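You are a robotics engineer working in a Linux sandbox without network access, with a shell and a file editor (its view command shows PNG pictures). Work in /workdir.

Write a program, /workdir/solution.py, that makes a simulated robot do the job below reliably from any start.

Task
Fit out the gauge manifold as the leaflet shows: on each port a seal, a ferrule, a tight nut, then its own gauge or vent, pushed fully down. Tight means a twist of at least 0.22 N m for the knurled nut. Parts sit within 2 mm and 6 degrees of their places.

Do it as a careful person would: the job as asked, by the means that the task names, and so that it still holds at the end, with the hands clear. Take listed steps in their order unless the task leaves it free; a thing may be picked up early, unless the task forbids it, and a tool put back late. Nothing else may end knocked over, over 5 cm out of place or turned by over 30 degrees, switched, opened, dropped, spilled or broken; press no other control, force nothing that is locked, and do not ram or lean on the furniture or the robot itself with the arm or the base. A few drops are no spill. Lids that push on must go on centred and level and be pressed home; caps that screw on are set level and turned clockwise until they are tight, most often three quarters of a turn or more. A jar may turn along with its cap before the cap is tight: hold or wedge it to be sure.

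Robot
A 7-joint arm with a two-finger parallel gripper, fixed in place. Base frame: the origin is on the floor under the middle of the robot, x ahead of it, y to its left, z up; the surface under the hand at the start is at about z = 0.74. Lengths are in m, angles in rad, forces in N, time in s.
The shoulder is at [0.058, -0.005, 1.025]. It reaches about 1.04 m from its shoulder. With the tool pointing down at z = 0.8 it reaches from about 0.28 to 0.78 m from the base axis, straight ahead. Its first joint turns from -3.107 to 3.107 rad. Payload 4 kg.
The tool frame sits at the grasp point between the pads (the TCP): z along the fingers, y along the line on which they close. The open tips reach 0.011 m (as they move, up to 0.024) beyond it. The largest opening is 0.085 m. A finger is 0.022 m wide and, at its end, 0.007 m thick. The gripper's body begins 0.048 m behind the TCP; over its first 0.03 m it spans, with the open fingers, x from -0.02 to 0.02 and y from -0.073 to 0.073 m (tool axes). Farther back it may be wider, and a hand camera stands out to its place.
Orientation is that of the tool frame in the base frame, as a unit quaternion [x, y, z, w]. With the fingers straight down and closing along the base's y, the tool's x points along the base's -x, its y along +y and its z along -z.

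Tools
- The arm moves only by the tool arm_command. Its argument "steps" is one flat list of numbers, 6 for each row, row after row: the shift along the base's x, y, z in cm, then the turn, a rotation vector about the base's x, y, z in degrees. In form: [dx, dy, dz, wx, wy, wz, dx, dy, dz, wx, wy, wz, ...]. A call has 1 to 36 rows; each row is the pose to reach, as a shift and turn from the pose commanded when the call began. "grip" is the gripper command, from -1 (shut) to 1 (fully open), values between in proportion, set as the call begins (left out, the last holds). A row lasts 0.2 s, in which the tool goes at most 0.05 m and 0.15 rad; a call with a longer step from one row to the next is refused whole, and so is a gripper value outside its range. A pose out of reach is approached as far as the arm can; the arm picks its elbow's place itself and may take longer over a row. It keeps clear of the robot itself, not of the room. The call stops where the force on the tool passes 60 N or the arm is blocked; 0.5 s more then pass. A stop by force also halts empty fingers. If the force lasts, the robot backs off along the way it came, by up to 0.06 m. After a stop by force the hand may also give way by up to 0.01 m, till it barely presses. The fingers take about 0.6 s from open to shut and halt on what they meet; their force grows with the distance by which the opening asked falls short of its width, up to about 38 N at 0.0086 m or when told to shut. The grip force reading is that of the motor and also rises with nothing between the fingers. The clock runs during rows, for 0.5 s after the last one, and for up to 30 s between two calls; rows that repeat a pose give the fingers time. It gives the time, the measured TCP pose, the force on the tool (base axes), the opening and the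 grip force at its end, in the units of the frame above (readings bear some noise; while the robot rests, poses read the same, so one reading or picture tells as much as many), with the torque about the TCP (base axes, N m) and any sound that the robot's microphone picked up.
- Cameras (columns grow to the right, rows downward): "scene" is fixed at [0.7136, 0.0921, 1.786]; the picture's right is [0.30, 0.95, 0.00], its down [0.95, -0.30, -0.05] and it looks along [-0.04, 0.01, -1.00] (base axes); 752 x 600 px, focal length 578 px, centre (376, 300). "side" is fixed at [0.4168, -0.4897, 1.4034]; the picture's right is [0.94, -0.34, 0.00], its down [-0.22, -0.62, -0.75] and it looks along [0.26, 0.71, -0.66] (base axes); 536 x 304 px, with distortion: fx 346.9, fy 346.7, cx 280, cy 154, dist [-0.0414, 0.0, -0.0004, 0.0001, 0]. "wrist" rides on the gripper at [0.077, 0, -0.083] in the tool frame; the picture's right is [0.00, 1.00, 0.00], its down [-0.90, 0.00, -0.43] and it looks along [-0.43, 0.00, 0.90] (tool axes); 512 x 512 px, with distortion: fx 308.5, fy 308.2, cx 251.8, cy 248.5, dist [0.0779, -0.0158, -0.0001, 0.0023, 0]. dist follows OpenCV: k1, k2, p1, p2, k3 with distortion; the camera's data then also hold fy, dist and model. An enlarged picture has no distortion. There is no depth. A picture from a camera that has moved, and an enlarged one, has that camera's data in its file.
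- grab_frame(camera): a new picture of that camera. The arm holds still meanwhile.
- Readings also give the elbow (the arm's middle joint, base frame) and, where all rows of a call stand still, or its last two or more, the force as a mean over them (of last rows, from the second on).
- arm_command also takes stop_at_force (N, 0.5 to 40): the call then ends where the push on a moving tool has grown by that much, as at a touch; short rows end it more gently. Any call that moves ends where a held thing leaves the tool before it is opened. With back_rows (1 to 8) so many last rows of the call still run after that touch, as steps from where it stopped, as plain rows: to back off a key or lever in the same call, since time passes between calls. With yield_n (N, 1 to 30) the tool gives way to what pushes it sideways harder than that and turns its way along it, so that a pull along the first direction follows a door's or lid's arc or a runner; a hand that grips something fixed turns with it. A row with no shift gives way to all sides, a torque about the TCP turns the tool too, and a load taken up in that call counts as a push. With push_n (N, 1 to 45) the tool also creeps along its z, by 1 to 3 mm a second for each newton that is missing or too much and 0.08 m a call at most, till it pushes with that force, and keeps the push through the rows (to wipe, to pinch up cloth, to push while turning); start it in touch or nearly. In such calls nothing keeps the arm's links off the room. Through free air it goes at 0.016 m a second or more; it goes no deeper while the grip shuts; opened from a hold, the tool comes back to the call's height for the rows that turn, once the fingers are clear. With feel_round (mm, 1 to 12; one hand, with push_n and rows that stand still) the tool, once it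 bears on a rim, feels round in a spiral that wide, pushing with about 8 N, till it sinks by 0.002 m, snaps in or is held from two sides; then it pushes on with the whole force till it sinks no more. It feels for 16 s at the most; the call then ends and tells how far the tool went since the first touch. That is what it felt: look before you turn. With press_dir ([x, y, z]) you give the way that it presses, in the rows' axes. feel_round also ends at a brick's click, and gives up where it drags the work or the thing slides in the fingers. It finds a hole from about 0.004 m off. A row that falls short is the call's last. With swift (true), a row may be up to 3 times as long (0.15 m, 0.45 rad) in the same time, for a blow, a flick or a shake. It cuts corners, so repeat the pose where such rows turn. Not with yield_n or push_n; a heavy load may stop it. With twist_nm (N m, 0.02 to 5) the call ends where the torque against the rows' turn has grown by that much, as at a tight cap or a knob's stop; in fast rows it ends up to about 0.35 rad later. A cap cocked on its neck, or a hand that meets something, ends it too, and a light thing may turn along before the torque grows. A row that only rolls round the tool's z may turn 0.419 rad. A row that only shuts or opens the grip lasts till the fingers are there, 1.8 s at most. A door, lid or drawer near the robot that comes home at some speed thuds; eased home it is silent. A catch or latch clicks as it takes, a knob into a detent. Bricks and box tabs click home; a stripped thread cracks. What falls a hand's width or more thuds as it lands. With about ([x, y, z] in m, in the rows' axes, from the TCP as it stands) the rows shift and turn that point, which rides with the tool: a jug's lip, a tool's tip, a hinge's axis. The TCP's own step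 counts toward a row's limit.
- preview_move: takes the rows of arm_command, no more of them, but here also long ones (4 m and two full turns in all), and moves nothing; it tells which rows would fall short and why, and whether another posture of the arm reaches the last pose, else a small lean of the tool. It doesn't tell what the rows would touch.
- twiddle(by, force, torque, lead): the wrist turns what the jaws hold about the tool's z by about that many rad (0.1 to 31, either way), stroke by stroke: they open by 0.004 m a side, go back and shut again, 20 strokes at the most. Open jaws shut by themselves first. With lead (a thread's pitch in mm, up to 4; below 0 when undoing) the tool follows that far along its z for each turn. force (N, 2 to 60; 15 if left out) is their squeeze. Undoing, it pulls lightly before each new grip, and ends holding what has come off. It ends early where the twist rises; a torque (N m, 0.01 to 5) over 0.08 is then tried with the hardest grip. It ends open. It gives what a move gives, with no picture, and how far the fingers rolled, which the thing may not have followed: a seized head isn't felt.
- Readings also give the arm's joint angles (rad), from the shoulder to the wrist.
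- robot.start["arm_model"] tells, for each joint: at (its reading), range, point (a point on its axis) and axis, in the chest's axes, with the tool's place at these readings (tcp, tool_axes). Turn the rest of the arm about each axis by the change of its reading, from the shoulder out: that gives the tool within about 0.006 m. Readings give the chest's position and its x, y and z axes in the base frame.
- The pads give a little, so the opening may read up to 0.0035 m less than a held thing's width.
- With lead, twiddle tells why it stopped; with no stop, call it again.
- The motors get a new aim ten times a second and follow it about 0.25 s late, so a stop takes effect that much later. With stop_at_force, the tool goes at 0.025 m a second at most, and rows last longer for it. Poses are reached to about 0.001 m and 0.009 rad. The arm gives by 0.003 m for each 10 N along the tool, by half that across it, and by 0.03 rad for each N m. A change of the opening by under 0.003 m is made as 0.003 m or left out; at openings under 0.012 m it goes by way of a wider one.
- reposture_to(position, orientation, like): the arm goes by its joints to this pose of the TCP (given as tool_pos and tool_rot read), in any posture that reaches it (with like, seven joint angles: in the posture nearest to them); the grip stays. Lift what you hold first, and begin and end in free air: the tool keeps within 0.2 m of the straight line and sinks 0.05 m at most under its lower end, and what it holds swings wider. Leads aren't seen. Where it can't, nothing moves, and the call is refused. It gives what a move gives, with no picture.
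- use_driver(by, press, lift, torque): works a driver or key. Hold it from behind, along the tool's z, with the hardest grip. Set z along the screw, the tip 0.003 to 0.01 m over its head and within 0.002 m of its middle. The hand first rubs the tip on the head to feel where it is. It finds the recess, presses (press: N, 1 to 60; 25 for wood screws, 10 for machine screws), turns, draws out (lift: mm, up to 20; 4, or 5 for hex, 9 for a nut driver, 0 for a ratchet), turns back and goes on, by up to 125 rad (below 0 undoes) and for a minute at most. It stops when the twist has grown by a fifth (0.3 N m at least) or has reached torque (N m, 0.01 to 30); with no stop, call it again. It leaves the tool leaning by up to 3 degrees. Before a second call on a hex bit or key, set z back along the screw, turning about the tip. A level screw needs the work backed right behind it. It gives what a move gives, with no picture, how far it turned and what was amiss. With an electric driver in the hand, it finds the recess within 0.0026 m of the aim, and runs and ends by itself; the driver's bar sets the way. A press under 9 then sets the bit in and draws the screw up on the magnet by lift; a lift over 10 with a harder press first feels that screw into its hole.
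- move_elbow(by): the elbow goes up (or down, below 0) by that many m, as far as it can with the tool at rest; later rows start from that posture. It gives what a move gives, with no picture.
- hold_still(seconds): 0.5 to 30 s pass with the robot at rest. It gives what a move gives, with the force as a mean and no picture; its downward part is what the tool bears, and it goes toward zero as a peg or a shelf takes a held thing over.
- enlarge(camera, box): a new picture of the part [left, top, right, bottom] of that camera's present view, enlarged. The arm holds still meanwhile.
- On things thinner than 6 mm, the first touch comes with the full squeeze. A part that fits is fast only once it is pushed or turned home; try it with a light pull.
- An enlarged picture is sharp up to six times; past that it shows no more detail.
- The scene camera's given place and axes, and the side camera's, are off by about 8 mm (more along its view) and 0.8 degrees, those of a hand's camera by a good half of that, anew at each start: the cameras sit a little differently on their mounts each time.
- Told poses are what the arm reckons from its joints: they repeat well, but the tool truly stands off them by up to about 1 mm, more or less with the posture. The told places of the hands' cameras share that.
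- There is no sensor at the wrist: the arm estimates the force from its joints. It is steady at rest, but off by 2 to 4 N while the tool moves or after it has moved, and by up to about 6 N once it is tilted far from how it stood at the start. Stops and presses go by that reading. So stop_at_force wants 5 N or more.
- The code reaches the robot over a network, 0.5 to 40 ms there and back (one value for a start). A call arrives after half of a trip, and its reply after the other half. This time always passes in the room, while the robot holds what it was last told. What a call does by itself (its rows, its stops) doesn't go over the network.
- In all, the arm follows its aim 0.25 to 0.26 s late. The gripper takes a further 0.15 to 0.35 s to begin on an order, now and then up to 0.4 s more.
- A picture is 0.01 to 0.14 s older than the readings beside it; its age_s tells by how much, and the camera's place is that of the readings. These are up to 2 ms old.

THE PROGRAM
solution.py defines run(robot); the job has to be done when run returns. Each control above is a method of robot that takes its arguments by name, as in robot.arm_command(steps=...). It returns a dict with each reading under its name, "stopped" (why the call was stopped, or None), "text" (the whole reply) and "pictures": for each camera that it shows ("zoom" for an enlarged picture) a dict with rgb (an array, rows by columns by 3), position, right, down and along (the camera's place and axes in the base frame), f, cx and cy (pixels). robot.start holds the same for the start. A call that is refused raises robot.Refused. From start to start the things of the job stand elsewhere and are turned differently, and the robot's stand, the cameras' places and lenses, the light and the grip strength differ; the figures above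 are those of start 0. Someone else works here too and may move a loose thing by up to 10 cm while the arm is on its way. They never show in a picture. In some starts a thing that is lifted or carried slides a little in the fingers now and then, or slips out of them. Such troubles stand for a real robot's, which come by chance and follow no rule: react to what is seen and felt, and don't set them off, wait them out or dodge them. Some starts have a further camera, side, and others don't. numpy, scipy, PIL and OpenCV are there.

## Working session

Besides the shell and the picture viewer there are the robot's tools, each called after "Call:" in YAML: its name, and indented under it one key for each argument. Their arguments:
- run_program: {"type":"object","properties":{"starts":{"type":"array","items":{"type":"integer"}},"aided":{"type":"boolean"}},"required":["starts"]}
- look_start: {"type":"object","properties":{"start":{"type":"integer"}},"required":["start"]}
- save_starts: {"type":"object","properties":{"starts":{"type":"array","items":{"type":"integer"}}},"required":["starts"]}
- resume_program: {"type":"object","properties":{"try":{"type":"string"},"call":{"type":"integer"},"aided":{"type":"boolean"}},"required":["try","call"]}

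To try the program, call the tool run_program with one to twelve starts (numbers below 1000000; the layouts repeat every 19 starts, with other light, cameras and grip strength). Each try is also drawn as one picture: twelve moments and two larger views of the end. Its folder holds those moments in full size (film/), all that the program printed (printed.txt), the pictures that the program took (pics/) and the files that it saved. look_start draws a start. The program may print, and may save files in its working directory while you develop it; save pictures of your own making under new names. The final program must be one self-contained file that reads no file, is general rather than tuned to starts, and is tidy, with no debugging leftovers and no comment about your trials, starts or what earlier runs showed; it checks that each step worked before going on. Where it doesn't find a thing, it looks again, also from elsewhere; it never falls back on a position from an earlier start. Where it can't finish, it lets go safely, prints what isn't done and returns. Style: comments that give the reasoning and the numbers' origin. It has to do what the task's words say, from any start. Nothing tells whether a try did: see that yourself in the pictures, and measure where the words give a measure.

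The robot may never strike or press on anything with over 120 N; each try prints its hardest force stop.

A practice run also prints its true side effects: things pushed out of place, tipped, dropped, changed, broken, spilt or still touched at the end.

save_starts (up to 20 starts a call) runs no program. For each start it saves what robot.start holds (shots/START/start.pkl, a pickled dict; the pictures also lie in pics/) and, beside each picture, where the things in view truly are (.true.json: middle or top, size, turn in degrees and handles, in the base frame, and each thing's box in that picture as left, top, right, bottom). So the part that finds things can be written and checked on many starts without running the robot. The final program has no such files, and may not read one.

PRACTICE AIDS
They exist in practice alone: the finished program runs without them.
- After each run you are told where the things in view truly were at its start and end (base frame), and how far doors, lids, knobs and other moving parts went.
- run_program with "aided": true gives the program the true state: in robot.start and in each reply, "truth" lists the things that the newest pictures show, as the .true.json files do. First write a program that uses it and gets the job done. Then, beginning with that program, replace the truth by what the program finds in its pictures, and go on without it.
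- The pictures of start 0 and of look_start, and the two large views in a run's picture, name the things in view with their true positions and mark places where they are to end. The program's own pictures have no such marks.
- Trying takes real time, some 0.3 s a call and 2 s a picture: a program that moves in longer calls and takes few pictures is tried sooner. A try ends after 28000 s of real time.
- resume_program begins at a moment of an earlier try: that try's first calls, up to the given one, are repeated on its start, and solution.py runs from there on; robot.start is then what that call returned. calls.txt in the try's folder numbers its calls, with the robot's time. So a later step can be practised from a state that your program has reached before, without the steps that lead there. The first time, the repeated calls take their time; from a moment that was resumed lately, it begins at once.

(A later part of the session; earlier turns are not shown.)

```bash
cd /workdir; cat dev/src/a_head.py dev/src/b_vision.py
```

```text
"""Fits out the gauge manifold: a seal, a ferrule, a tight nut and a gauge on each of four ports.

The steps follow the leaflet: all seals, all ferrules, all nuts, then the gauges. The hand camera
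is first calibrated on the ports, which are bolted down. From then on each wide picture updates a
list of the loose things, and each grasp is chosen against that list for reach and clearance. A
part is measured on the table, again in the fingers, and last in its place.

Lengths are in m and angles in rad; the tables of shapes are in mm.
"""
import itertools
from contextlib import suppress
from dataclasses import dataclass, replace
from functools import cached_property

import cv2
import numpy as np
from scipy.optimize import least_squares
from scipy.spatial.transform import Rotation

MM = 0.001
DEG = np.pi / 180
EAST, NORTH, UP = np.eye(3)


class Trouble(Exception):
    """A step did not work; the caller looks again and tries anew."""


class NoRoom(Trouble):
    """No grasp fits; something has to be set aside first."""


class Lost(Trouble):
    """A part is nowhere to be seen."""


# ---------------------------------------------------------------------------------- geometry

def unit(v):
    return v / np.linalg.norm(v, axis=-1, keepdims=True)


def wrap(angle):
    return (angle + np.pi) % (2 * np.pi) - np.pi


def heading(v):
    return np.arctan2(v[..., 1], v[..., 0])


def gap(a, b):
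    """Distance as seen from above."""
    return np.linalg.norm((a - b)[..., :2], axis=-1)


def turn(rotvec):
    return Rotation.from_rotvec(rotvec).as_matrix()


def lattice(*axes):
    """All combinations of the given values, one to a row."""
    return np.stack(np.meshgrid(*axes, indexing="ij"), -1).reshape(-1, len(axes)).astype(float)


def circle(radius, z=0.0, n=48):
    a = np.arange(n) * 2 * np.pi / n
    return np.stack([radius * np.cos(a), radius * np.sin(a), np.full(n, z)], 1)


@dataclass(eq=False)
class Pose:
    """A frame: its origin, and its axes as the columns of R."""
    p: np.ndarray
    R: np.ndarray

    @staticmethod
    def level(p, yaw=0.0):
        return Pose(np.array(p, float), turn(UP * yaw))

    @property
    def axis(self):
        return self.R[:, 2]

    @property
    def yaw(self):
        return heading(self.R[:, 0])

    def __call__(self, local):
        return np.asarray(local) @ self.R.T + self.p

    def __mul__(self, inner):
        return Pose(self(inner.p), self.R @ inner.R)

    def local(self, points):
        return (np.asarray(points) - self.p) @ self.R

    def inverse(self):
        return Pose(self.local(np.zeros(3)), self.R.T)

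    def shifted(self, by):
        return Pose(self.p + by, self.R)

    def turned(self, rotvec, pivot):
        R = turn(rotvec)
        return Pose(R @ (self.p - pivot) + pivot, R @ self.R)


# ------------------------------------------------------------------------------------ shapes
# All sizes were measured in enlarged pictures of the calibrated hand camera.

MAT, WHITE, DARK, YELLOW, RED, BLUE, GREEN, OTHER, STEEL, BRASS = range(10)
SHINE = {STEEL: WHITE, BRASS: YELLOW}   # bare metal has a colour only where it mirrors the ceiling


class Shape:
    """A turned part. Its outline runs up the outside and, for a ring, down the inside, as
    (radius, height over the foot) and, for a gauge, the finish of the stretch that follows."""

    def __init__(self, name, outline, creases, grip_at=0.0):
        self.name = name
        self.outline = np.array([row[:2] for row in outline]) * MM
        self.finishes = [row[-1] for row in outline]
        self.creases = np.array(creases) * MM   # the circles that show as edges
        self.radius, self.height = self.outline.max(0)
        self.grip_at = grip_at * MM             # the height at which the pads bear
        # The section on a 0.25 mm raster, shrunk so that no surface hides itself.
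        section = np.zeros((480, 128), np.uint8)
        cv2.fillPoly(section, [np.round(self.outline / (0.25 * MM) + [0, 8]).astype(np.int32)], 1)
        self.section = cv2.erode(section, np.ones((3, 3), np.uint8))

    def hides(self, points, eye):
        """Which points, given in the part's frame, it hides from an eye in that frame."""
        walk = points[:, None] + unit(eye - points)[:, None] * np.geomspace(MM, 0.11, 40)[:, None]
        r = np.clip(np.hypot(walk[..., 0], walk[..., 1]) / (0.25 * MM) + 0.5, 0, 127).astype(int)
        z = np.clip(walk[..., 2] / (0.25 * MM) + 8.5, 0, 479).astype(int)
        return self.section[z, r].any(1)

    def stretches(self):
        return zip(self.outline, self.outline[1:], self.finishes)

    def edges(self, eye):
        """Points on the visible creases and long flanks, and the way the edge runs at each."""
        points = [circle(r, z, 72) for r, z in self.creases]
        ways = [np.cross(UP, ring) for ring in points]
        for (r0, z0), (r1, z1), _ in self.stretches():
            if r0 == r1 and z1 - z0 > 10 * MM and np.hypot(*eye[:2]) > 1.3 * r0:
                spread = np.arccos(r0 / np.hypot(*eye[:2]))
                for a in heading(eye) + np.array([-spread, spread]):
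                    points.append(lattice([r0 * np.cos(a)], [r0 * np.sin(a)], np.arange(z0, z1, MM)))
                    ways.append(np.tile(UP, (len(points[-1]), 1)))
        points, ways = np.vstack(points), unit(np.vstack(ways))
        seen = ~self.hides(points, eye)
        return points[seen], ways[seen]


class Torus(Shape):
    """A ring of round cord: its edges are its outline, which depends on the eye."""

    def edges(self, eye):
        cord = self.height / 2
        core = circle(self.radius - cord, cord, 72)
        ways = unit(np.cross(UP, core))
        out = cord * unit(np.cross(ways, eye - core))
        return np.vstack([core + out, core - out]), np.vstack([ways, ways])


SEAL = Torus("seal", [(10, 2), (10.6, 0), (13.4, 0), (14, 2), (13.4, 4), (10.6, 4)], creases=[], grip_at=2)
FERRULE = Shape("ferrule", [(14, 0), (14, 9), (13, 10), (10.7, 10), (9.8, 9), (9.8, 0)],
                creases=[(14, 9), (13, 10), (10.7, 10), (9.8, 9)], grip_at=7)
NUT = Shape("nut", [(20.5, 0), (20.5, 17), (19.7, 18), (11.3, 18), (10, 17), (10, 14), (17, 14), (17, 0)],
            creases=[(20.5, 17), (19.7, 18), (11.3, 18), (10, 17)], grip_at=9)
UPENDED_NUT = Shape("upended nut", [(20.5, 0), (20.5, 17), (19.7, 18), (18, 18), (17, 17), (17, 4), (10, 4), (10, 0)],
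                    creases=[(20.5, 17), (19.7, 18), (18, 18), (17, 17), (10, 4)])
PORT = Shape("port", [(15, 0), (15, 9), (16.8, 11), (16.8, 19.3), (16.2, 20), (15, 20), (14.2, 19.3),
                      (14.2, 12.8), (10.6, 12.8), (9.9, 12), (9.9, 0)],
             creases=[(16.8, 19.3), (16.2, 20), (15, 20), (14.2, 19.3), (10.6, 12.8)])

STEM = [(0, 0, OTHER), (9.5, 0, STEEL), (9.5, 42, OTHER)]
VENT = Shape("vent fitting",
             STEM + [(13, 42, BRASS), (13, 70, BRASS), (4.5, 70, OTHER), (4.5, 76, YELLOW),
                     (17.2, 76, YELLOW), (17.2, 90, YELLOW), (15, 92, YELLOW), (0, 92, YELLOW)],
             creases=[(9.5, 0), (13, 42), (13, 70), (17.2, 76), (17, 90), (15, 92)], grip_at=83)
COLD_CATHODE = Shape("cold cathode gauge",
                     STEM + [(17, 42, STEEL), (17, 50, BLUE), (25, 50, BLUE), (25, 94, BLUE),
                             (23, 96, BLUE), (7, 96, STEEL), (7, 110, STEEL), (0, 110, STEEL)],
                     creases=[(9.5, 0), (25, 50), (25, 94), (23, 96), (7, 110)], grip_at=78)
THERMOCOUPLE = Shape("thermocouple gauge",
                     STEM + [(15.8, 42, GREEN), (15.8, 84, GREEN), (14.8, 84, DARK), (14.8, 93, DARK),
                             (14, 94, DARK), (3.8, 94, DARK), (3.8, 105, DARK), (0, 105, DARK)],
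                     creases=[(9.5, 0), (15.8, 42), (15.8, 84), (14.8, 93), (14, 94), (3.8, 105)], grip_at=70)
THERMAL = Shape("thermal gauge",
                STEM + [(13, 42, STEEL), (13, 50, RED), (20, 50, RED), (20, 97, RED), (17, 100, RED),
                        (6, 100, DARK), (6, 108, DARK), (0, 108, DARK)],
                creases=[(9.5, 0), (20, 50), (20, 97), (17, 100), (6, 108)], grip_at=80)

RINGS = (SEAL, FERRULE, NUT)
# In the leaflet's order from the yellow end cap: VENT, HIGH VAC, FORELINE, ROUGH.
GAUGES = (VENT, COLD_CATHODE, THERMOCOUPLE, THERMAL)
PAINT = {VENT: YELLOW, COLD_CATHODE: BLUE, THERMOCOUPLE: GREEN, THERMAL: RED}

# The manifold's frame lies on the table under the middle of its bar, x away from the end cap.
PORT_FEET = np.array([[x, 0, 56] for x in (-120, -40, 40, 120)]) * MM
END_CAP = np.array([-176, 0, 50]) * MM
RIDGE_TOP = 15 * MM            # the seals lie on two ridges that run along their board's x
LEAFLET_SLOPE = np.array([0, np.sin(30 * DEG), np.cos(30 * DEG)])   # from its lower edge, x, up


@dataclass(eq=False)
class Thing:
    """A loose part; the origin of its pose is the middle of its foot."""
    shape: Shape
    pose: Pose
    score: float = 0.0    # how well it matched when it was last seen
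    askew: bool = False   # a ring that may not lie flat, or the right way up, as its pose says
    steep: bool = False   # such a ring on its side; then its faces look along the y of its pose

    @property
    def middle(self):
        return self.pose(UP * self.shape.height / 2)

    @property
    def upright(self):
        return self.pose.axis[2] > 0.7


# ------------------------------------------------------------------------------------ vision

MAT_RGB = np.array([68, 130, 142])   # the teal mat in plain light; it serves as the grey card
CLEAR = 1.0                          # edge scores: 1.3 to 6 on a part, up to 0.6 beside it


class View:
    """A picture and its camera. `mount` corrects the camera's told place: a shift and a turn in
    its own axes. `gain` carries a colour balance over to a picture that shows little mat."""

    def __init__(self, picture, mount=np.zeros(6), gain=None):
        self.f = picture["f"]
        self.centre = np.array([picture["cx"], picture["cy"]]) - 0.5
        self.rgb = np.ascontiguousarray(picture["rgb"])
        u, _, vt = np.linalg.svd(np.array([picture["right"], picture["down"], picture["along"]]).T)
        self.told = Pose(np.array(picture["position"]), u @ vt)
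        self.camera = self.told * Pose(mount[:3], turn(mount[3:]))
        self.unseen = np.zeros(self.rgb.shape[:2], np.uint8)
        self.gain = self.balance() if gain is None else gain
        self.shares = {}

    def pixels(self, points):
        q = self.camera.local(points)
        return self.centre + self.f * q[..., :2] / np.maximum(q[..., 2:], MM)

    def on_plane(self, pixel, z):
        ray = self.camera.R @ np.append((np.asarray(pixel) - self.centre) / self.f, 1)
        return self.camera.p + ray * (z - self.camera.p[2]) / min(ray[2], -1e-6)

    def sample(self, image, points, beyond=0):
        at = self.pixels(points).astype(np.float32)
        rows = at.reshape(-1, at.shape[-2], 2)
        values = cv2.remap(image, rows, None, cv2.INTER_LINEAR, borderValue=beyond)
        return values.reshape(at.shape[:-1] + image.shape[2:])

    def cover(self, corners):
        """Marks what lies behind the convex body with these corners as unseen."""
        at = np.clip(self.pixels(corners), -2e4, 2e4).astype(np.int32)
        cv2.fillConvexPoly(self.unseen, cv2.convexHull(at), 1)
        self.shares.clear()

    def sees(self, points):
        return self.sample(self.unseen, np.atleast_2d(points), beyond=1) == 0

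    def balance(self):
        h, s, v = cv2.split(cv2.cvtColor(self.rgb.astype(np.float32), cv2.COLOR_RGB2HSV))
        mat = (h > 165) & (h < 205) & (s > 0.3) & (v > 60)
        return MAT_RGB / np.median(self.rgb[mat], 0) if mat.mean() > 0.02 else np.ones(3)

    @cached_property
    def even(self):
        return cv2.GaussianBlur((self.rgb * self.gain).astype(np.float32), (0, 0), 0.6)

    @cached_property
    def colours(self):
        """The colour class of each pixel, by hue (degrees), saturation and brightness."""
        h, s, v = cv2.split(cv2.cvtColor(self.even, cv2.COLOR_RGB2HSV))
        tinted = (s > 0.3) & (s * v > 20)
        return np.select([tinted & ((h < 14) | (h > 340)), tinted & (h > 22) & (h < 68),
                          tinted & (h > 95) & (h < 168), tinted & (h >= 168) & (h < 207),
                          tinted & (h >= 207) & (h < 245), tinted, v > 118],
                         [RED, YELLOW, GREEN, MAT, BLUE, OTHER, WHITE], DARK).astype(np.uint8)

    def share(self, colour, points):
        """How far the picture has this colour at each point, from 0 to 1."""
        if colour not in self.shares:
            mask = (self.colours == colour) & (self.unseen == 0)
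            self.shares[colour] = cv2.GaussianBlur(mask.astype(np.float32), (0, 0), 1.0)
        return self.sample(self.shares[colour], points)

    def blobs(self, colour, z, least):
        """Middles, on the plane at z, of patches of this colour of at least that area (m^2)."""
        mask = ((self.colours == colour) & (self.unseen == 0)).astype(np.uint8)
        _, _, stats, middles = cv2.connectedComponentsWithStats(mask)
        found = []
        for area, middle in zip(stats[1:, cv2.CC_STAT_AREA], middles[1:]):
            at = self.on_plane(middle, z)
            if area > 8 and least < area * (self.camera.local(at)[2] / self.f) ** 2 < 0.005:
                found.append(at)
        return found

    @cached_property
    def slopes(self):
        """Squared slopes (xx, xy, yy) summed over the colours, so that any contrast is an edge."""
        smooth = cv2.GaussianBlur(self.rgb.astype(np.float32), (0, 0), 1.2)
        gy, gx = np.gradient(smooth, axis=(0, 1))
        return np.stack([(gx * gx).sum(2), (gx * gy).sum(2), (gy * gy).sum(2)], 2)


def best_fit(score, points, pose, pivot, ways, finest=1 / 8):
    """Moves `points` of a body at `pose` to where `score` is highest; gives that pose and score.

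    `ways` lists (shift, turn about pivot, count): a step and how many of them are tried either
    way. The best of that grid is then polished with ever smaller steps."""
    steps = np.array([np.append(shift, rotvec) for shift, rotvec, _ in ways])
    arms = (pose(points) - pivot).astype(np.float32)

    def best_of(trials):
        scores = []
        for chunk in np.array_split(trials @ steps, 1 + len(trials) * len(points) // 300000):
            turned = arms @ turn(chunk[:, 3:]).transpose(0, 2, 1)
            scores.append(score(turned + pivot + chunk[:, None, :3]))
        scores = np.concatenate(scores)
        return trials[scores.argmax()], scores.max()

    x, value = best_of(lattice(*[range(-count, count + 1) for _, _, count in ways]))
    around, size = lattice(*[(0, -1, 1)] * len(ways)), 0.5
    for _ in range(40):
        better, value = best_of(x + size * around)
        size /= 2 if np.array_equal(better, x) else 1
        x = better
        if size < finest:
            break
    return pose.turned((x @ steps)[3:], pivot).shifted((x @ steps)[:3]), value


def slide(direction, step, count):
    return direction * step, np.zeros(3), count


def swing(axis, step, count):
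    return np.zeros(3), axis * step, count


def fit_colours(views, pattern, pose, pivot, ways):
    """Fits a pattern, a list of (points, colour, weight); the score is a mean over the views."""
    ends = np.cumsum([len(points) for points, _, _ in pattern])

    def score(trials):
        groups = np.split(trials, ends[:-1], axis=1)
        return sum(weight * view.share(colour, group).mean(1) for view in views
                   for group, (_, colour, weight) in zip(groups, pattern)) / len(views)

    return best_fit(score, np.vstack([points for points, _, _ in pattern]), pose, pivot, ways)


def fit_edges(view, edges, pose, pivot, ways):
    """Fits edges, given as points and directions. An edge scores by the root of the slope across
    it less that along it: strong contrasts don't dominate, and texture counts for nothing."""
    points, directions = edges
    seen = view.sees(pose(points))
    if seen.sum() < 30:
        return pose, 0.0
    points, directions = points[seen], directions[seen]
    tx, ty = unit(view.pixels(pose(points + directions * MM)) - view.pixels(pose(points))).T
    across = np.stack([ty * ty, -2 * tx * ty, tx * tx], 1).astype(np.float32)
    along = np.stack([tx * tx, 2 * tx * ty, ty * ty], 1).astype(np.float32)

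    def score(trials):
        slopes = view.sample(view.slopes, trials)
        root = [np.sqrt(np.sqrt(np.abs(np.einsum("knc,nc->kn", slopes, w)))) for w in (across, along)]
        return (root[0] - root[1]).mean(1)

    return best_fit(score, points, pose, pivot, ways, finest=1 / 32)


def fit_shape(view, shape, pose, ways, stretch=1.0):
    """Fits a part's edges; which of them show is settled anew once it is nearly found."""
    for these in (ways, [(shift, rotvec, 1) for shift, rotvec, _ in ways]):
        points, directions = shape.edges(pose.local(view.camera.p) / stretch)
        pose, score = fit_edges(view, (points * stretch, directions * stretch), pose, pose(points.mean(0)), these)
    return pose, score


def sight_lines(view, point):
    """Two directions across the line of sight to a point, and the one along it."""
    ray = unit(point - view.camera.p)
    up = unit(np.cross(view.camera.R[:, 0], ray))
    return np.cross(ray, up), up, ray


def sideways(step, count):
    return [slide(EAST, step, count), slide(NORTH, step, count)]


def frame_points(half_x, half_y, z, step=8):
    """Points round a rectangle; the arguments are in mm."""
    xs, ys = (np.linspace(-h, h, 2 + int(2 * h / step)) for h in (half_x, half_y))
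    return np.vstack([lattice(xs, [-half_y, half_y], [z]), lattice([-half_x, half_x], ys, [z])]) * MM


def on_leaflet(points):
    return points[:, :1] * EAST + points[:, 1:2] * LEAFLET_SLOPE + 0.15 * LEAFLET_SLOPE


# Each pattern has its colour just inside the body's rim, and lacks it just outside.
MANIFOLD_LOOK = [(frame_points(151, 19, 56), WHITE, 1), (frame_points(159, 27, 56), WHITE, -1),
                 (lattice([-179, -173], [-10, 0, 10], [52]) * MM, YELLOW, 0.3),
                 (lattice([-110, -88, 88, 110], [-58, -45, 45, 58], [6]) * MM, DARK, 0.3)]
RACK_LOOK = [(frame_points(61, 61, 30, 12), DARK, 0.5), (frame_points(25, 25, 30, 12), DARK, 0.5),
             (frame_points(69, 69, 30, 12), DARK, -0.6), (frame_points(85, 85, 0, 16), MAT, 0.3)]
BOARD_LOOK = [(frame_points(51, 51, 3, 12), WHITE, 0.6), (frame_points(10, 10, 3), WHITE, 0.4),
              (frame_points(59, 59, 3, 12), WHITE, -0.6), (frame_points(66, 66, 0, 16), MAT, 0.3)]
LEAFLET_LOOK = [(on_leaflet(frame_points(208, 146, 0, 16)), WHITE, 0.5),
                (on_leaflet(frame_points(218, 156, 0, 16)), WHITE, -0.3),
                (on_leaflet(lattice([-260, -240, -225, -216, 216, 225, 240, 260],
                                    [-140, -110, -80, -50], [0]) * MM), WHITE, -0.3),
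                (on_leaflet(lattice(np.linspace(-200, 200, 21), [-144, -130], [0]) * MM), WHITE, 0.5),
                (lattice(np.linspace(-200, 200, 21), [-5, -15], [0]) * MM, MAT, 0.4)]


def on_table(step, count, turn_step, turn_count):
    return sideways(step, count) + [swing(UP, turn_step, turn_count)]


def find_manifold(view, table):
    """Tries the bar at every heading from each yellow patch that could be its end cap."""
    fits = [fit_colours([view], MANIFOLD_LOOK, Pose.level(cap - END_CAP), cap,
                        on_table(5 * MM, 1, 3 * DEG, 60))
            for cap in view.blobs(YELLOW, table + END_CAP[2], 100e-6) if 0.25 < gap(cap, 0) < 1.1]
    pose, score = max(fits, key=lambda fit: fit[1], default=(None, 0))
    return pose if score > 0.85 else None


def find_square(views, look, near):
    """The rack or the seals' board, within 0.2 m of `near`."""
    pose, score = fit_colours(views, look, near, near.p, on_table(12 * MM, 17, 15 * DEG, 3))
    return fit_colours(views, look, pose, pose.p, on_table(3 * MM, 2, 3 * DEG, 3))


def fit_ridges(view, board):
    """The board is square; only the edges of its ridges tell which way round it lies."""
    points = lattice(np.linspace(-44, 44, 45), [-35.5, -24.5, 24.5, 35.5], [RIDGE_TOP / MM]) * MM
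    fits = [fit_edges(view, (points, np.tile(EAST, (len(points), 1))), board.turned(UP * quarter, board.p),
                      board.p, on_table(MM, 4, 1.5 * DEG, 3)) for quarter in (0, np.pi / 2)]
    log('ridges', [(round(p.yaw / DEG), round(float(s), 2)) for p, s in fits]) #DEV
    return max(fits, key=lambda fit: fit[1])[0]


def follow_square(view, look, pose):
    """Where the rack or the board is now. It is sought anew only if its old place is in view and bare."""
    if view.share(MAT, pose(frame_points(45, 45, 0))).mean() < 0.1:
        nearby, score = fit_colours([view], look, pose, pose.p, on_table(3 * MM, 2, 3 * DEG, 1))
        return nearby if score > 1 and gap(nearby.p, pose.p) > 3 * MM else pose
    moved, score = find_square([view], look, pose)
    return moved if score > 0.8 else pose


def find_leaflet(views, near):
    return fit_colours(views, LEAFLET_LOOK, near, near.p, on_table(14 * MM, 12, 4 * DEG, 9))


def ring_contrast(view, shape):
    """An image in which this kind of ring is brighter than its hole and than its surroundings,
    and the difference that counts as full."""
    r, g, b = cv2.split(view.even)
    if shape is FERRULE:
        return np.maximum((r + g) / 2 - b, -10), 40   # else black on teal would pass for brass
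    if shape is NUT:
        return np.minimum(r, b), 45
    return -(g + b) / 2, 35


def find_rings(view, shape, foot_z, around, reach, least):
    """Level rings within `reach` of `around`, as (score, foot), the best first. The score is the
    share of 16 spokes along which the ring stands out, so a partly hidden one still counts."""
    step = 1.25 * MM
    count = int(reach / step) + 24
    ticks = np.arange(-count, count + 1) * step
    plane = lattice(around[0] + ticks, around[1] + ticks, [foot_z + shape.height])
    plane = plane.reshape(len(ticks), len(ticks), 3)
    image, full = ring_contrast(view, shape)
    flat = view.sample(np.where(view.unseen > 0, np.float32("nan"), image), plane, beyond=np.nan)
    inner, outer = shape.outline[:, 0].min(), shape.radius

    def at(offset):
        i, j = 24 + np.round(offset[:2] / step).astype(int)
        return flat[i:i + len(ticks) - 48, j:j + len(ticks) - 48]

    score = 0
    for spoke in circle(1, n=16):
        beside = np.maximum(at(spoke * (inner - 3.5 * MM)), at(spoke * (outer + 3.5 * MM)))
        score = score + np.nan_to_num(np.clip((at(spoke * (inner + outer) / 2) - beside) / full, -0.5, 1.5))
    score = cv2.GaussianBlur(score / 16, (0, 0), 0.7)
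    found = []
    while score.max() > least and len(found) < 8:
        i, j = np.unravel_index(score.argmax(), score.shape)
        found.append((score[i, j], plane[i + 24, j + 24] - UP * shape.height))
        cv2.circle(score, (int(j), int(i)), int(1.6 * outer / step), 0, -1)
    return found


def gauge_look(shape, pose, camera):
    """The colour pattern of a gauge: its faces, and a rim round them that lacks its colours. Small
    faces weigh by the root of their size, as it is they that tell standing from lying."""
    eye, up = pose.local(camera), pose.R[2]
    faces, rim = {}, []
    for (r0, z0), (r1, z1), finish in shape.stretches():
        length = np.hypot(r1 - r0, z1 - z0)
        count = max(1, round(length / (4 * MM)))
        for share in (np.arange(count) + 0.5) / count if finish != OTHER else ():
            r = r0 + share * (r1 - r0)
            ring = circle(r, z0 + share * (z1 - z0), max(5, int(1.5 * r / MM)))
            normal = (unit(ring * [1, 1, 0]) * (z1 - z0) - UP * (r1 - r0)) / length
            sight = unit(eye - ring)
            facing = np.sum(normal * sight, 1)
            shows = (facing > 0.35) & ~shape.hides(ring, eye)
            if finish in SHINE:
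                shows &= (2 * facing[:, None] * normal - sight) @ up > 0.4
            else:
                rim += [ring + 3.5 * MM * normal, ring + 7 * MM * normal]
            faces.setdefault(SHINE.get(finish, finish), []).extend(ring[shows])
    faces = {colour: np.array(points) for colour, points in faces.items() if len(points) > 2}
    rim = np.vstack(rim)
    rim = rim[~shape.hides(rim, eye) & ~shape.hides(rim, 2 * rim - eye)]
    rim = rim[::1 + len(rim) // 120]
    total = sum(np.sqrt(len(points)) for points in faces.values())
    return ([(points[::1 + len(points) // 90], colour, np.sqrt(len(points)) / total) for colour, points in faces.items()]
            + [(rim, colour, -1.0) for colour in {PAINT[shape], max(faces, key=lambda c: len(faces[c]))}])


def resting(shape, middle, table, lying_towards=None):
    """The pose of a gauge whose head is over `middle`: on its stem, or with its head that way."""
    if lying_towards is None:
        return Pose.level([middle[0], middle[1], table])
    # The vent's knob is too short to lie on, so it rests on knob and stem, head 6 degrees up.
    pitch = 84 * DEG if shape is VENT else 90 * DEG
    R = turn(UP * lying_towards) @ turn(NORTH * pitch)
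    return Pose(np.append(middle[:2], table + shape.radius) - R[:, 2] * shape.grip_at, R)


def fit_gauge(view, shape, pose, step, count):
    ways = sideways(step, count) if pose.axis[2] > 0.7 else on_table(step, count, 8 * DEG, 1)
    return fit_colours([view], gauge_look(shape, pose, view.camera.p), pose, pose(UP * shape.grip_at), ways)


def find_gauge(view, shape, table, allowed):
    """Tries the gauge standing and lying at each patch of its colour; gives (pose, score). Of a
    gauge that is partly hidden or seen at a flat angle, one can't tell whether it stands or lies."""
    def heads(colour, height, least):
        return [head for head in view.blobs(colour, table + height, least) if allowed(head)
                and unit(view.camera.p - head)[2] > 0.55 and view.sees(head + circle(shape.radius + 8 * MM)).all()]

    fits = [fit_gauge(view, shape, resting(shape, head, table), 4 * MM, 5)
            for colour in [PAINT[shape], DARK][:1 + (shape is THERMOCOUPLE)] for head in heads(colour, shape.grip_at, 150e-6)]
    fits += [fit_gauge(view, shape, resting(shape, head, table, towards), 5 * MM, 3)
             for head in heads(PAINT[shape], shape.radius, 300e-6) for towards in np.arange(12) * 30 * DEG]
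    pose, score = max(fits, key=lambda fit: fit[1], default=(None, 0))
    if score < 0.3 or view.sees(part_corners(shape, pose)).mean() < 0.85:
        return None, 0
    return fit_gauge(view, shape, pose, 2 * MM, 1)


def upended(view, pose):
    """Whether a nut there shows its open side."""
    up, down = (fit_shape(view, shape, pose, sideways(0.6 * MM, 10))[1] for shape in (NUT, UPENDED_NUT))
    log('polarity', up, down) #DEV
    return down > max(up, CLEAR)


def ring_patches(view, shape):
    """The rectangle round each patch of such a ring's colour: its middle, and half of each side."""
    green = view.even[..., 1]
    mask = {SEAL: (view.colours != MAT) & (green < 0.55 * cv2.GaussianBlur(green, (0, 0), 0.03 * view.f)),
            FERRULE: view.colours == YELLOW,
            NUT: np.isin(view.colours, (WHITE, DARK)) & (green > 60)}[shape]   # darker grey is shadow
    mask &= cv2.dilate(view.unseen, np.ones((5, 5), np.uint8)) == 0
    contours, _ = cv2.findContours(mask.astype(np.uint8), cv2.RETR_LIST, cv2.CHAIN_APPROX_SIMPLE)
    boxes = [cv2.boxPoints(cv2.minAreaRect(contour)) for contour in contours if cv2.contourArea(contour, True) < -25]
    return [(box.mean(0), (box[1] - box[0]) / 2, (box[2] - box[1]) / 2) for box in boxes]


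def find_on_port(view, shape, home):
    """The pose of such a part on the port, at or near `home`, or None. The rims of a port pass for
    a part's edges, so its colour has to show first; a nut is known by hiding the brass."""
    if shape in GAUGES:   # one that has caught on the seal stands 14 mm high
        pose, score = fit_gauge(view, shape, home.shifted(UP * 7 * MM), 2 * MM, 3)
        log('colour', score) #DEV
        return fit_shape(view, shape, pose, sideways(0.8 * MM, 4) + [slide(UP, 2 * MM, 4)])[0] if score > 0.5 else None
    if shape is NUT:
        pose, score = fit_shape(view, shape, home, sideways(0.6 * MM, 14))
        brass = view.share(YELLOW, pose(circle(12.5 * MM, NUT.height))).mean()
        return pose if score > CLEAR and brass < 0.2 else None
    if shape is SEAL:   # black against the steel rim: all round the ledge and not in the bore, if it lies flat
        green, middle = view.even[..., 1], home(UP * SEAL.grip_at)
        rim = np.median(view.sample(green, middle + circle(15.6 * MM, 5 * MM)))
        ledge, bore = (view.sample(green, middle + circle(r * MM)) < 0.45 * rim for r in (12, 7.5))
        log('seal', ledge.mean(), bore.mean()) #DEV
        if ledge.mean() > 0.95 and bore.mean() < 0.05:
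            return home
        return home.shifted(UP * 6 * MM) if ledge.mean() + bore.mean() > 0.1 else None
    rings = find_rings(view, shape, home.p[2], home.p, 0.016, 0.6)
    return fit_shape(view, shape, Pose.level(rings[0][1]), sideways(0.4 * MM, 4))[0] if rings else None
```

```bash
cd /workdir; cat dev/src/c_world.py dev/src/d_arm.py
```

```text
# ------------------------------------------------------------------------------------- bench

def block(pose, centre, half, top, rounding=0.0, owner=None):
    """An obstacle as seen from above: a rectangle with rounded corners, solid from `top` down.
    `centre` and `half` (mm) are in the frame `pose`; `top` (mm) is over its origin."""
    x, y, _ = pose(np.append(centre, 0) * MM)
    return (x, y, pose.yaw, half[0] * MM, half[1] * MM, rounding * MM, pose.p[2] + top * MM), owner


def box_corners(pose, low, high):
    return pose(lattice(*zip(low, high)) * MM)


def part_corners(shape, pose):
    return pose(np.vstack([circle(r + MM, z, 12) for r, z in shape.outline]))


class Bench:
    """What is known of the table: the furniture, the loose parts and what each port holds."""

    def __init__(self, manifold):
        self.manifold = manifold
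        self.ports = list(manifold(PORT_FEET))
        self.rack = self.board = self.leaflet = None
        self.spots = np.empty((0, 3))   # places on the mat, in easy reach, where a part could be set aside
        self.things = []
        self.fitted = [[] for _ in PORT_FEET]

    @property
    def table(self):
        return self.manifold.p[2]

    def loose(self, shape):
        return [thing for thing in self.things if thing.shape is shape]

    def wanted(self, shape):
        """How many parts of this kind are not yet on the manifold."""
        return (len(self.ports) if shape in RINGS else 1) - sum(shape in f for f in self.fitted)

    def missing(self):
        """The kind of each part that is neither on the manifold nor known to lie somewhere."""
        return [shape for shape in GAUGES + RINGS for _ in range(self.wanted(shape) - len(self.loose(shape)))]

    def part_blocks(self, thing):
        """Gauges stand on thin stems and fall at a touch, so they get 3 mm more room."""
        shape, pose = thing.shape, thing.pose
        size, tall = shape.radius / MM, shape.height / MM
        if shape in RINGS:
            return [block(pose, (0, 0), (0, 0), 2 * size if thing.askew else tall, size, thing)]
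        if thing.upright:
            shoulder = max(z for r, z in shape.outline if r > 0.012) / MM
            return [block(pose, (0, 0), (0, 0), shoulder + 3, size + 3, thing),
                    block(pose, (0, 0), (0, 0), tall + 3, 10, thing)]
        along = Pose.level([*pose.p[:2], self.table], heading(pose.axis))
        return [block(along, (21, 0), (21, 10), size + 11, 1, thing),
                block(along, ((tall + 42) / 2, 0), ((tall - 42) / 2, size), 2 * size, 1, thing)]

    def blocks(self):
        """All obstacles, each with the loose thing or the port that it belongs to, if any."""
        m = self.manifold
        found = [block(m, (0, 0), (155, 22.5), 56), block(m, (-169, 0), (14, 22.5), 56)]
        for x in (-99, 99):   # the brackets, and their bolt heads
            found += [block(m, (x, 0), (16, 64), 6), block(m, (x, 0), (0, 53), 12, 6)]
        for i, (foot, fitted) in enumerate(zip(self.ports, self.fitted)):
            at, top = Pose.level(foot), (35, 20.5) if NUT in fitted else (27 if FERRULE in fitted else 20, 17)
            found.append(block(at, (0, 0), (0, 0), *top, owner=i))
            found += [b for shape in fitted if shape in GAUGES
                      for b in ((row, i) for row, _ in self.part_blocks(Thing(shape, at)))]
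        if self.rack:
            found.append(block(self.rack, (0, 0), (65, 65), 32, 2))
        if self.board:
            found.append(block(self.board, (0, 0), (55, 55), 6, 1))
            found += [block(self.board, (0, y), (46, 6), 15, owner=self.board) for y in (-30, 30)]
        if self.leaflet:   # its slope as a flight of steps, with 12 mm to spare: it stands loose
            for y, z in np.linspace(0, 300, 16)[1:, None] * LEAFLET_SLOPE[1:]:
                found.append(block(self.leaflet, (0, y + 15), (215, 22), z + 5, 12))
        return found + [b for thing in self.things for b in self.part_blocks(thing)]

    def clearance(self, points, radii=0.0, ignore=()):
        """The least distance of spheres (..., n, 3) from the obstacles; below 0 they overlap."""
        rows = np.array([row for row, owner in self.blocks() if owner is None or owner not in ignore], np.float32)
        points = points.astype(np.float32)
        least = np.full(points.shape[:-2], np.inf)
        low, high = (f(points.reshape(-1, 3), 0) for f in (np.min, np.max))
        for x, y, yaw, half_x, half_y, rounding, top in rows:
            size = np.hypot(half_x, half_y) + rounding + np.max(radii) + 0.03
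            if top < low[2] - np.max(radii) - 0.03 or np.any(np.maximum(low[:2] - (x, y), (x, y) - high[:2]) > size):
                continue
            dx, dy = points[..., 0] - x, points[..., 1] - y
            u = np.abs(dx * np.cos(yaw) + dy * np.sin(yaw)) - half_x
            v = np.abs(dy * np.cos(yaw) - dx * np.sin(yaw)) - half_y
            side = np.hypot(np.maximum(u, 0), np.maximum(v, 0)) + np.minimum(np.maximum(u, v), 0) - rounding
            over = points[..., 2] - top
            distance = np.hypot(np.maximum(side, 0), np.maximum(over, 0)) + np.minimum(np.maximum(side, over), 0)
            least = np.minimum(least, (distance - radii).min(-1))
        return least

    def in_sight(self, thing, eye):
        """Whether most of the part's top shows from there."""
        rim = thing.pose(circle(thing.shape.radius, thing.shape.height, 12))
        lines = rim[:, None] + (eye - rim)[:, None] * np.linspace(0.03, 1, 40)[:, None]
        return np.mean(self.clearance(lines, ignore=[thing]) > 0) > 0.8

    def may_hold_part(self, point, on_bar=False):
        """Within the arm's reach, off the manifold and this side of the leaflet."""
        x, y, _ = self.manifold.local(point)
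        if not 0.25 < gap(point, 0) < 1.15 or (-0.19 < x < 0.16 and abs(y) < 0.028 and not on_bar):
            return False
        if self.leaflet is None:
            return True
        x, y, _ = self.leaflet.local(point)
        return y < 0 or (abs(x) > 0.22 and y < 0.12)

    def free_seats(self, shape, lying=False):
        """The roomiest places for setting a part aside; lying, for each of four ways that it may point."""
        chosen, level = [], self.table + 2 * MM * (shape is SEAL)   # the tips stand out under a seal
        for way in np.array([180, 90, -90, 0]) * DEG if lying else [None]:
            seats = [resting(shape, spot, level, bearing(spot) + way if lying else None) for spot in self.spots]
            rooms = self.clearance(np.array([part_corners(shape, seat) for seat in seats])) if seats else []
            apart = []
            for i in np.argsort(rooms)[::-1]:
                if rooms[i] > 15 * MM and all(gap(seats[i].p, other.p) > 0.07 for other in apart):
                    apart.append(seats[i])
            chosen += enumerate(apart[:4])
        return [seat for _, seat in sorted(chosen, key=lambda ranked: ranked[0])]

    def cover_furniture(self, view, like=None):
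        """Covers all of it, or only what has the colour of that kind of ring."""
        view.cover(box_corners(self.manifold, (-184, -21, 14), (-166, 21, 56)))
        if like in (None, NUT):
            view.cover(box_corners(self.manifold, (-184, -23, 0), (156, 23, 57)))
        for foot, fitted in zip(self.ports, self.fitted):
            if like in (None, NUT, *fitted):
                view.cover(box_corners(Pose.level(foot, self.manifold.yaw), (-19, -19, 0), (19, 19, 31)))
            for shape in set(fitted) & set(GAUGES):
                view.cover(part_corners(shape, Pose.level(foot)))
        for x, y in lattice([-99, 99], [-1, 1]) if like in (SEAL, NUT) else ():
            view.cover(box_corners(self.manifold, (x - 17, y * 24, 0), (x + 17, y * 65, 8)))
        if self.board and like is NUT:
            view.cover(box_corners(self.board, (-57, -57, 0), (57, 57, 7)))
        if self.rack and like is not FERRULE:
            view.cover(box_corners(self.rack, (-67, -67, 0), (67, 67, 31)))
        if self.leaflet:
            face = self.leaflet(on_leaflet(frame_points(215, 152, 0, 10)))
            face = face[view.camera.local(face)[:, 2] > 0.02]
            if len(face):
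                view.cover(face)

    def on_board(self, point):
        return self.board is not None and np.abs(self.board.local(point)[:2]).max() < 0.05

    def spot(self, view):
        """The loose parts in a picture."""
        found = []
        view.cover(box_corners(self.manifold, (-184, -21, 14), (-168, 21, 55)))   # the cap is as yellow as the vent
        for shape in GAUGES:
            if self.wanted(shape):
                pose, score = find_gauge(view, shape, self.table, self.may_hold_part)
                # A gauge scores 0.63 to 0.9, and a ferrule up to 0.6 as the vent's knob.
                if score > (0.68 if shape is VENT else 0.55) and view.share(MAT, pose.p + circle(0.05)).mean() > 0.1:
                    found.append(Thing(shape, pose, score))
        self.cover_furniture(view)
        for thing in found:
            view.cover(part_corners(thing.shape, thing.pose))
        centre = view.on_plane(np.array(view.rgb.shape[1::-1]) / 2, self.table)
        reach = min(0.55, np.linalg.norm(centre - view.camera.p) * max(view.rgb.shape) / 2 / view.f * 1.2)
        # Nuts stand out best, and a ferrule's shadow can pass for a seal: hence order and limits.
        for shape, least in ((NUT, 0.8), (FERRULE, 0.55), (SEAL, 0.8)):
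            if not self.wanted(shape):
                continue
            rings = [ring for ring in find_rings(view, shape, self.table, centre, reach, least)
                     if not self.on_board(ring[1])]
            if shape is SEAL:   # dark rings abound in a room, so only those on the mat count
                rings = [ring for ring in rings if view.share(MAT, ring[1] + circle(0.02)).mean() > 0.4]
                if self.board:
                    rings += [ring for ring in find_rings(view, shape, self.table + RIDGE_TOP, self.board.p, 0.06, 0.6)
                              if self.on_board(ring[1])]
            found += [Thing(shape, Pose.level(foot), score) for score, foot in rings if self.may_hold_part(foot)
                      and all(gap(foot, other.middle) > 0.02 for other in found if other.shape in RINGS)]
        return found

    def strays(self, view, shape):
        """Patches of a ring's colour and size that nothing known accounts for, as rings that are askew."""
        self.cover_furniture(view, like=shape)
        for thing in self.things:
            view.cover(part_corners(thing.shape, thing.pose))
        found = []
        for pixel, *sides in ring_patches(view, shape):
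            # It rests on the first thing that the line of sight meets.
            line = np.linspace(view.camera.p, view.on_plane(pixel, self.table), 300)
            z = line[np.append(self.clearance(line[:-1, None], ignore=self.things) < 0, True).argmax(), 2]
            middle = view.on_plane(pixel, z + shape.radius / 2)
            short, long = sorted((view.on_plane(pixel + side, middle[2]) - middle for side in sides), key=np.linalg.norm)
            narrow, wide = np.linalg.norm([short, long], axis=1)
            if 0.6 < wide / shape.radius < 1.45 and narrow > 0.3 * shape.height and self.may_hold_part(middle, on_bar=True):
                found.append(Thing(shape, Pose.level([*middle[:2], z], heading(long)), askew=True, steep=narrow < 0.8 * wide))
        log('strays', shape.name, [(t.pose.p, round(t.pose.yaw / DEG), t.steep) for t in found]) #DEV
        return found

    def update(self, view):
        """Takes in a picture. A part is struck off only where bare mat or board shows in its place."""
        self.rack = self.rack and follow_square(view, RACK_LOOK, self.rack)
        self.board = self.board and follow_square(view, BOARD_LOOK, self.board)
        found = self.spot(view)
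        gone = [old for old in self.things if view.share(WHITE if self.on_board(old.middle) else MAT, old.pose(
            circle(0.85 * old.shape.radius, old.shape.grip_at, 16))).mean() > 0.85]
        self.things = [thing for thing in self.things if thing not in gone]
        for new in found:
            twins = [old for old in self.loose(new.shape) if new.shape in GAUGES or gap(new.middle, old.middle) < 0.02]
            if all(gap(new.middle, old.middle) < 0.02 or new.score > 0.9 * old.score for old in twins):
                new.askew = any(old.askew for old in twins)
                self.things = [thing for thing in self.things if thing not in twins] + [new]
        for old in gone:   # a ring that has not turned up elsewhere may be standing there on its side
            if old.shape in RINGS and old.shape in self.missing():
                self.things.append(replace(old, askew=True))
        log('things', ' '.join('%s%s(%.3f %.3f %.2f)' % (t.shape.name[:7], '_ASKEW' if t.askew else '' if t.upright else '_LYING', *t.middle[:2], t.score) for t in self.things)) #DEV

# --------------------------------------------------------------------------------------- arm

# From the arm's model: the shoulder on the first joint's axis, the two links, and the hand.
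SHOULDER = np.array([0.06, 0.0, 1.025])
UPPER_ARM, FOREARM, HAND = 0.421, 0.314, 0.31
STRETCH = 0.722                # shoulder to wrist; 0.735 would be a straight elbow
FULL_OPENING = 0.085
CAMERA = np.array([0.077, 0.0, -0.083])
CAMERA_AXIS = np.array([-0.43, 0.0, 0.903])
FINGERS_DOWN = np.diag([1.0, -1.0, -1.0])


def attitude(yaw, tilt=0.0):
    """Tool axes. `yaw` is the heading of the camera's side, and `tilt` swings the fingers from
    straight down towards that side."""
    return Rotation.from_euler("ZY", [yaw, -tilt]).as_matrix() @ FINGERS_DOWN


def bearing(point):
    return heading(point - SHOULDER)


def wrist_of(pose):
    """The middle of the wrist, from the shoulder."""
    return pose.p - HAND * pose.axis - SHOULDER


def posture(pose):
    """Joint angles with the elbow straight over the line from shoulder to wrist. Rows never flip
    the wrist, so it is always taken as bent the same way."""
    wrist = wrist_of(pose)
    length = np.clip(np.linalg.norm(wrist), 0.2, STRETCH)
    lift = np.arctan2(gap(wrist, 0), wrist[2]) - np.arccos((UPPER_ARM**2 + length**2 - FOREARM**2) / (2 * UPPER_ARM * length))
    bend = np.arccos((length**2 - UPPER_ARM**2 - FOREARM**2) / (2 * UPPER_ARM * FOREARM))
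    M = Rotation.from_euler("ZY", [heading(wrist), lift + bend]).as_matrix().T @ pose.R
    return np.array([heading(wrist), lift, 0, bend, -heading(M[:, 2]), np.arccos(np.clip(M[2, 2], -1, 1)), heading(M[2])])


def strain(pose):
    """A cost for a pose's posture; infinite out of reach, near a joint's stop (3.05 for those that
    roll, 2.04 for the wrist's bend) or near a straight wrist, where the elbow swings about."""
    wrist = wrist_of(pose)
    if not 0.29 < np.linalg.norm(wrist) <= STRETCH or gap(wrist, 0) < 0.2:
        return np.inf
    roll, bend, spin = np.abs(posture(pose)[4:])
    if roll > 2.3 or spin > 2.6 or not 0.3 < bend < 1.9:
        return np.inf
    return 0.04 * roll**2 + 0.07 * spin**2 + 3 * max(0, 0.6 - bend)


def tip_length(width):
    """How far the tips stand beyond the TCP. The fingers swing on 57.5 mm links, and a touch on
    the table at a known opening gave the offset."""
    return np.sqrt(0.0575**2 - (width / 2 - 0.0055) ** 2) - 0.0337


def finger_points(width, side):
    """A finger's pad and its joints in the tool's frame, as two convex bodies."""
    y, tip = width / 2 / MM, tip_length(width) / MM
    across = np.linspace(-11, 11, 5)
    pad = np.vstack([lattice(across, [y, y + 7], [tip]), lattice(across, [y + 13], tip - np.arange(6, 37, 6)),
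                     lattice([-11, 11], [y], tip - np.arange(6, 37, 6))])
    joints = np.vstack([lattice([-14, 0, 14], [y + out], [tip - back])
                        for out, back in ((2, 38), (12, 37), (22, 38), (32, 47), (32, 58), (2, 58))])
    return pad * [1, side, 1] * MM, joints * [1, side, 1] * MM


def link_points(side):
    """The links that carry a finger."""
    return np.vstack([lattice([-20, 20], [side * y], [-z]) for y, z in
                      ((7, 48), (21, 48), (35, 44), (50, 48), (62, 54), (72, 62))]) * MM


def hand_bodies(width):
    """What the hand camera sees of the hand, as convex bodies in the tool's frame."""
    bodies = [lattice([-24, 24], [-50, 50], [-58, -70]) * MM]
    for side in (-1, 1):
        pad, joints = finger_points(width, side)
        bodies += [pad, np.vstack([joints, link_points(side)[4:]])]
    return bodies


def hand_spheres(width):
    """The whole hand as spheres in the tool's frame, measured in pictures of it."""
    points = np.vstack([*finger_points(width, 1), *finger_points(width, -1), link_points(1), link_points(-1)])
    bulk = np.array([(0, 0, -z, 39) for z in range(112, 290, 25)]          # body and wrist
                    + [(0, 0, -310, 56), (0, -52, -82, 22), (0, 52, -82, 22)]
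                    + [(80, 0, -100, 25), (50, 0, -115, 17), (52, -24, -152, 31), (52, 24, -152, 31)]) * MM  # cameras
    return np.vstack([points, bulk[:, :3]]), np.append(np.zeros(len(points)), bulk[:, 3])


def between(a, b, share):
    """A pose on the way from a to b. The wrist swings round the shoulder, which keeps it within
    reach, and its joints turn evenly, which keeps them off their stops."""
    ends = [np.array([gap(wrist_of(pose), 0), pose.p[2], *posture(pose)]) for pose in (a, b)]
    out, z, swing_angle, lift, _, bend, roll, pitch, spin = (1 - share) * ends[0] + share * ends[1]
    R = (Rotation.from_euler("ZY", [swing_angle, lift + bend])
         * Rotation.from_euler("ZYZ", [-roll, pitch, np.pi - spin])).as_matrix()
    p = SHOULDER + out * np.array([np.cos(swing_angle), np.sin(swing_angle), 0]) + HAND * R[:, 2]
    return Pose(np.array([p[0], p[1], z]), R)


def straight(a, b, share):
    rotvec = Rotation.from_matrix(b.R @ a.R.T).as_rotvec()
    return Pose(a.p + share * (b.p - a.p), turn(share * rotvec) @ a.R)


def rows_between(a, b, way, step=0.04):
    """Poses from a to b, at most `step` and 0.125 rad apart, with a gentle start and end."""
    shares = np.linspace(0, 1, 25)
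    poses = [way(a, b, share) for share in shares]
    rows = np.cumsum([0] + [max(np.linalg.norm(q.p - p.p) / step, 1e-6,
                                Rotation.from_matrix(q.R @ p.R.T).magnitude() / 0.125)
                            for p, q in zip(poses, poses[1:])])
    count = int(np.ceil(rows[-1]))
    paces = np.ones(count) if count < 2 else np.array([0.4, *np.ones(count - 1), 0.6 if count > 2 else 0.7])
    return [way(a, b, share) for share in np.interp(np.cumsum(paces) / paces.sum() * rows[-1], rows, shares)]


class Arm:
    """The robot's calls in terms of poses; keeps the latest readings and the camera's correction."""

    def __init__(self, robot):
        self.robot = robot
        self.mount = np.zeros(6)
        self.gain = None
        self.note(robot.start)

    def note(self, reply, aim=None, pressing=False):
        """Rows count from the commanded pose. The measured one trails it by up to 1.5 mm for a while,
        and by more in a push; so the aim is kept, and only eased towards the reading, lest an offset persist."""
        self.reply = reply
        self.pose = Pose(np.array(reply["tool_pos"]), Rotation.from_quat(reply["tool_rot"]).as_matrix())
        self.width = reply["width"]
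        self.joints = np.array(reply["joint angles"])
        kept = aim and not reply["stopped"] and np.linalg.norm(aim.p - self.pose.p) < (10 if pressing else 2.5) * MM
        self.aim = straight(aim, self.pose, 0.2) if kept else self.pose
        return reply["stopped"]

    def steps(self, poses):
        return [float(x) for pose in poses for x in
                (*(pose.p - self.aim.p) * 100,
                 *Rotation.from_matrix(pose.R @ self.aim.R.T).as_rotvec(degrees=True))]

    def follow(self, poses, **options):
        """Runs through the poses and rests at the last; gives the reason if it was stopped."""
        poses = poses + poses[-1:]
        for first in range(0, len(poses), 36):
            rows = poses[first:first + 36]
            stopped = self.note(self.robot.arm_command(steps=self.steps(rows), **options), rows[-1], "stop_at_force" in options)
            log('off', (self.pose.p - rows[-1].p) * 1000) if 2.5 * MM < np.linalg.norm(rows[-1].p - self.pose.p) and 'stop_at_force' not in options else 0 #DEV
            if stopped or np.linalg.norm(rows[-1].p - self.pose.p) > 15 * MM:
                log('STOP', (self.pose.p - rows[-1].p) * 1000, len(rows), self.joints.round(2), posture(self.pose).round(2), self.reply['ft_force'], (stopped or self.reply['text'])[:70]) if 'stop_at_force' not in options else 0 #DEV
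                return stopped or "the arm fell short"

    def feel_round(self, reach, force):
        """Feels in a spiral for the hole under the held part, and pushes it in."""
        return self.note(self.robot.arm_command(steps=[0] * 12, feel_round=reach / MM, push_n=force, press_dir=[0, 0, -1]))

    def move(self, goal, step=0.04, **options):
        return self.follow(rows_between(self.pose, goal, straight, step), **options)

    @staticmethod
    def grip_value(width):
        return float(np.clip(2 * width / FULL_OPENING - 1, -1, 1))

    def grip(self, width):
        """Drives the fingers to this opening; gives the opening that they reach."""
        self.note(self.robot.arm_command(steps=[0] * 6, grip=self.grip_value(width)), self.aim, pressing=True)
        return self.width

    def reposture(self, pose):
        self.note(self.robot.reposture_to(position=pose.p.tolist(), like=posture(pose).tolist(),
                                          orientation=Rotation.from_matrix(pose.R).as_quat().tolist()))

    def look(self, at=None, half=None):
        """The hand camera's whole view, or the square of that half-width about a point."""
        u, v, size = 256, 256, 256
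        if at is not None:
            seen = self.pose.local(at) - CAMERA
            depth = max(seen @ CAMERA_AXIS, 0.03)
            size = np.clip(308.5 * half / depth, 43, 256)   # sharp up to six times
            u = np.clip(252 + 308.5 * seen[1] / depth, size, 512 - size)
            v = np.clip(248 + 308.5 * (seen @ np.cross(CAMERA_AXIS, NORTH)) / depth, size, 512 - size)
        left, top = int(u - size), int(v - size)
        reply = self.robot.enlarge(camera="wrist", box=[left, top, left + int(2 * size), top + int(2 * size)])
        view = View(reply["pictures"]["zoom"], self.mount, None if at is None else self.gain)
        self.gain = view.gain
        for body in hand_bodies(self.width + 2 * MM):
            view.cover(self.pose(body))
        return view


def camera_pose(target, distance, yaw, tilt):
    """The tool's pose that has `target` in the middle of the hand camera's picture."""
    R = attitude(yaw, tilt)
    return Pose(target - R @ (CAMERA + distance * CAMERA_AXIS), R)
```

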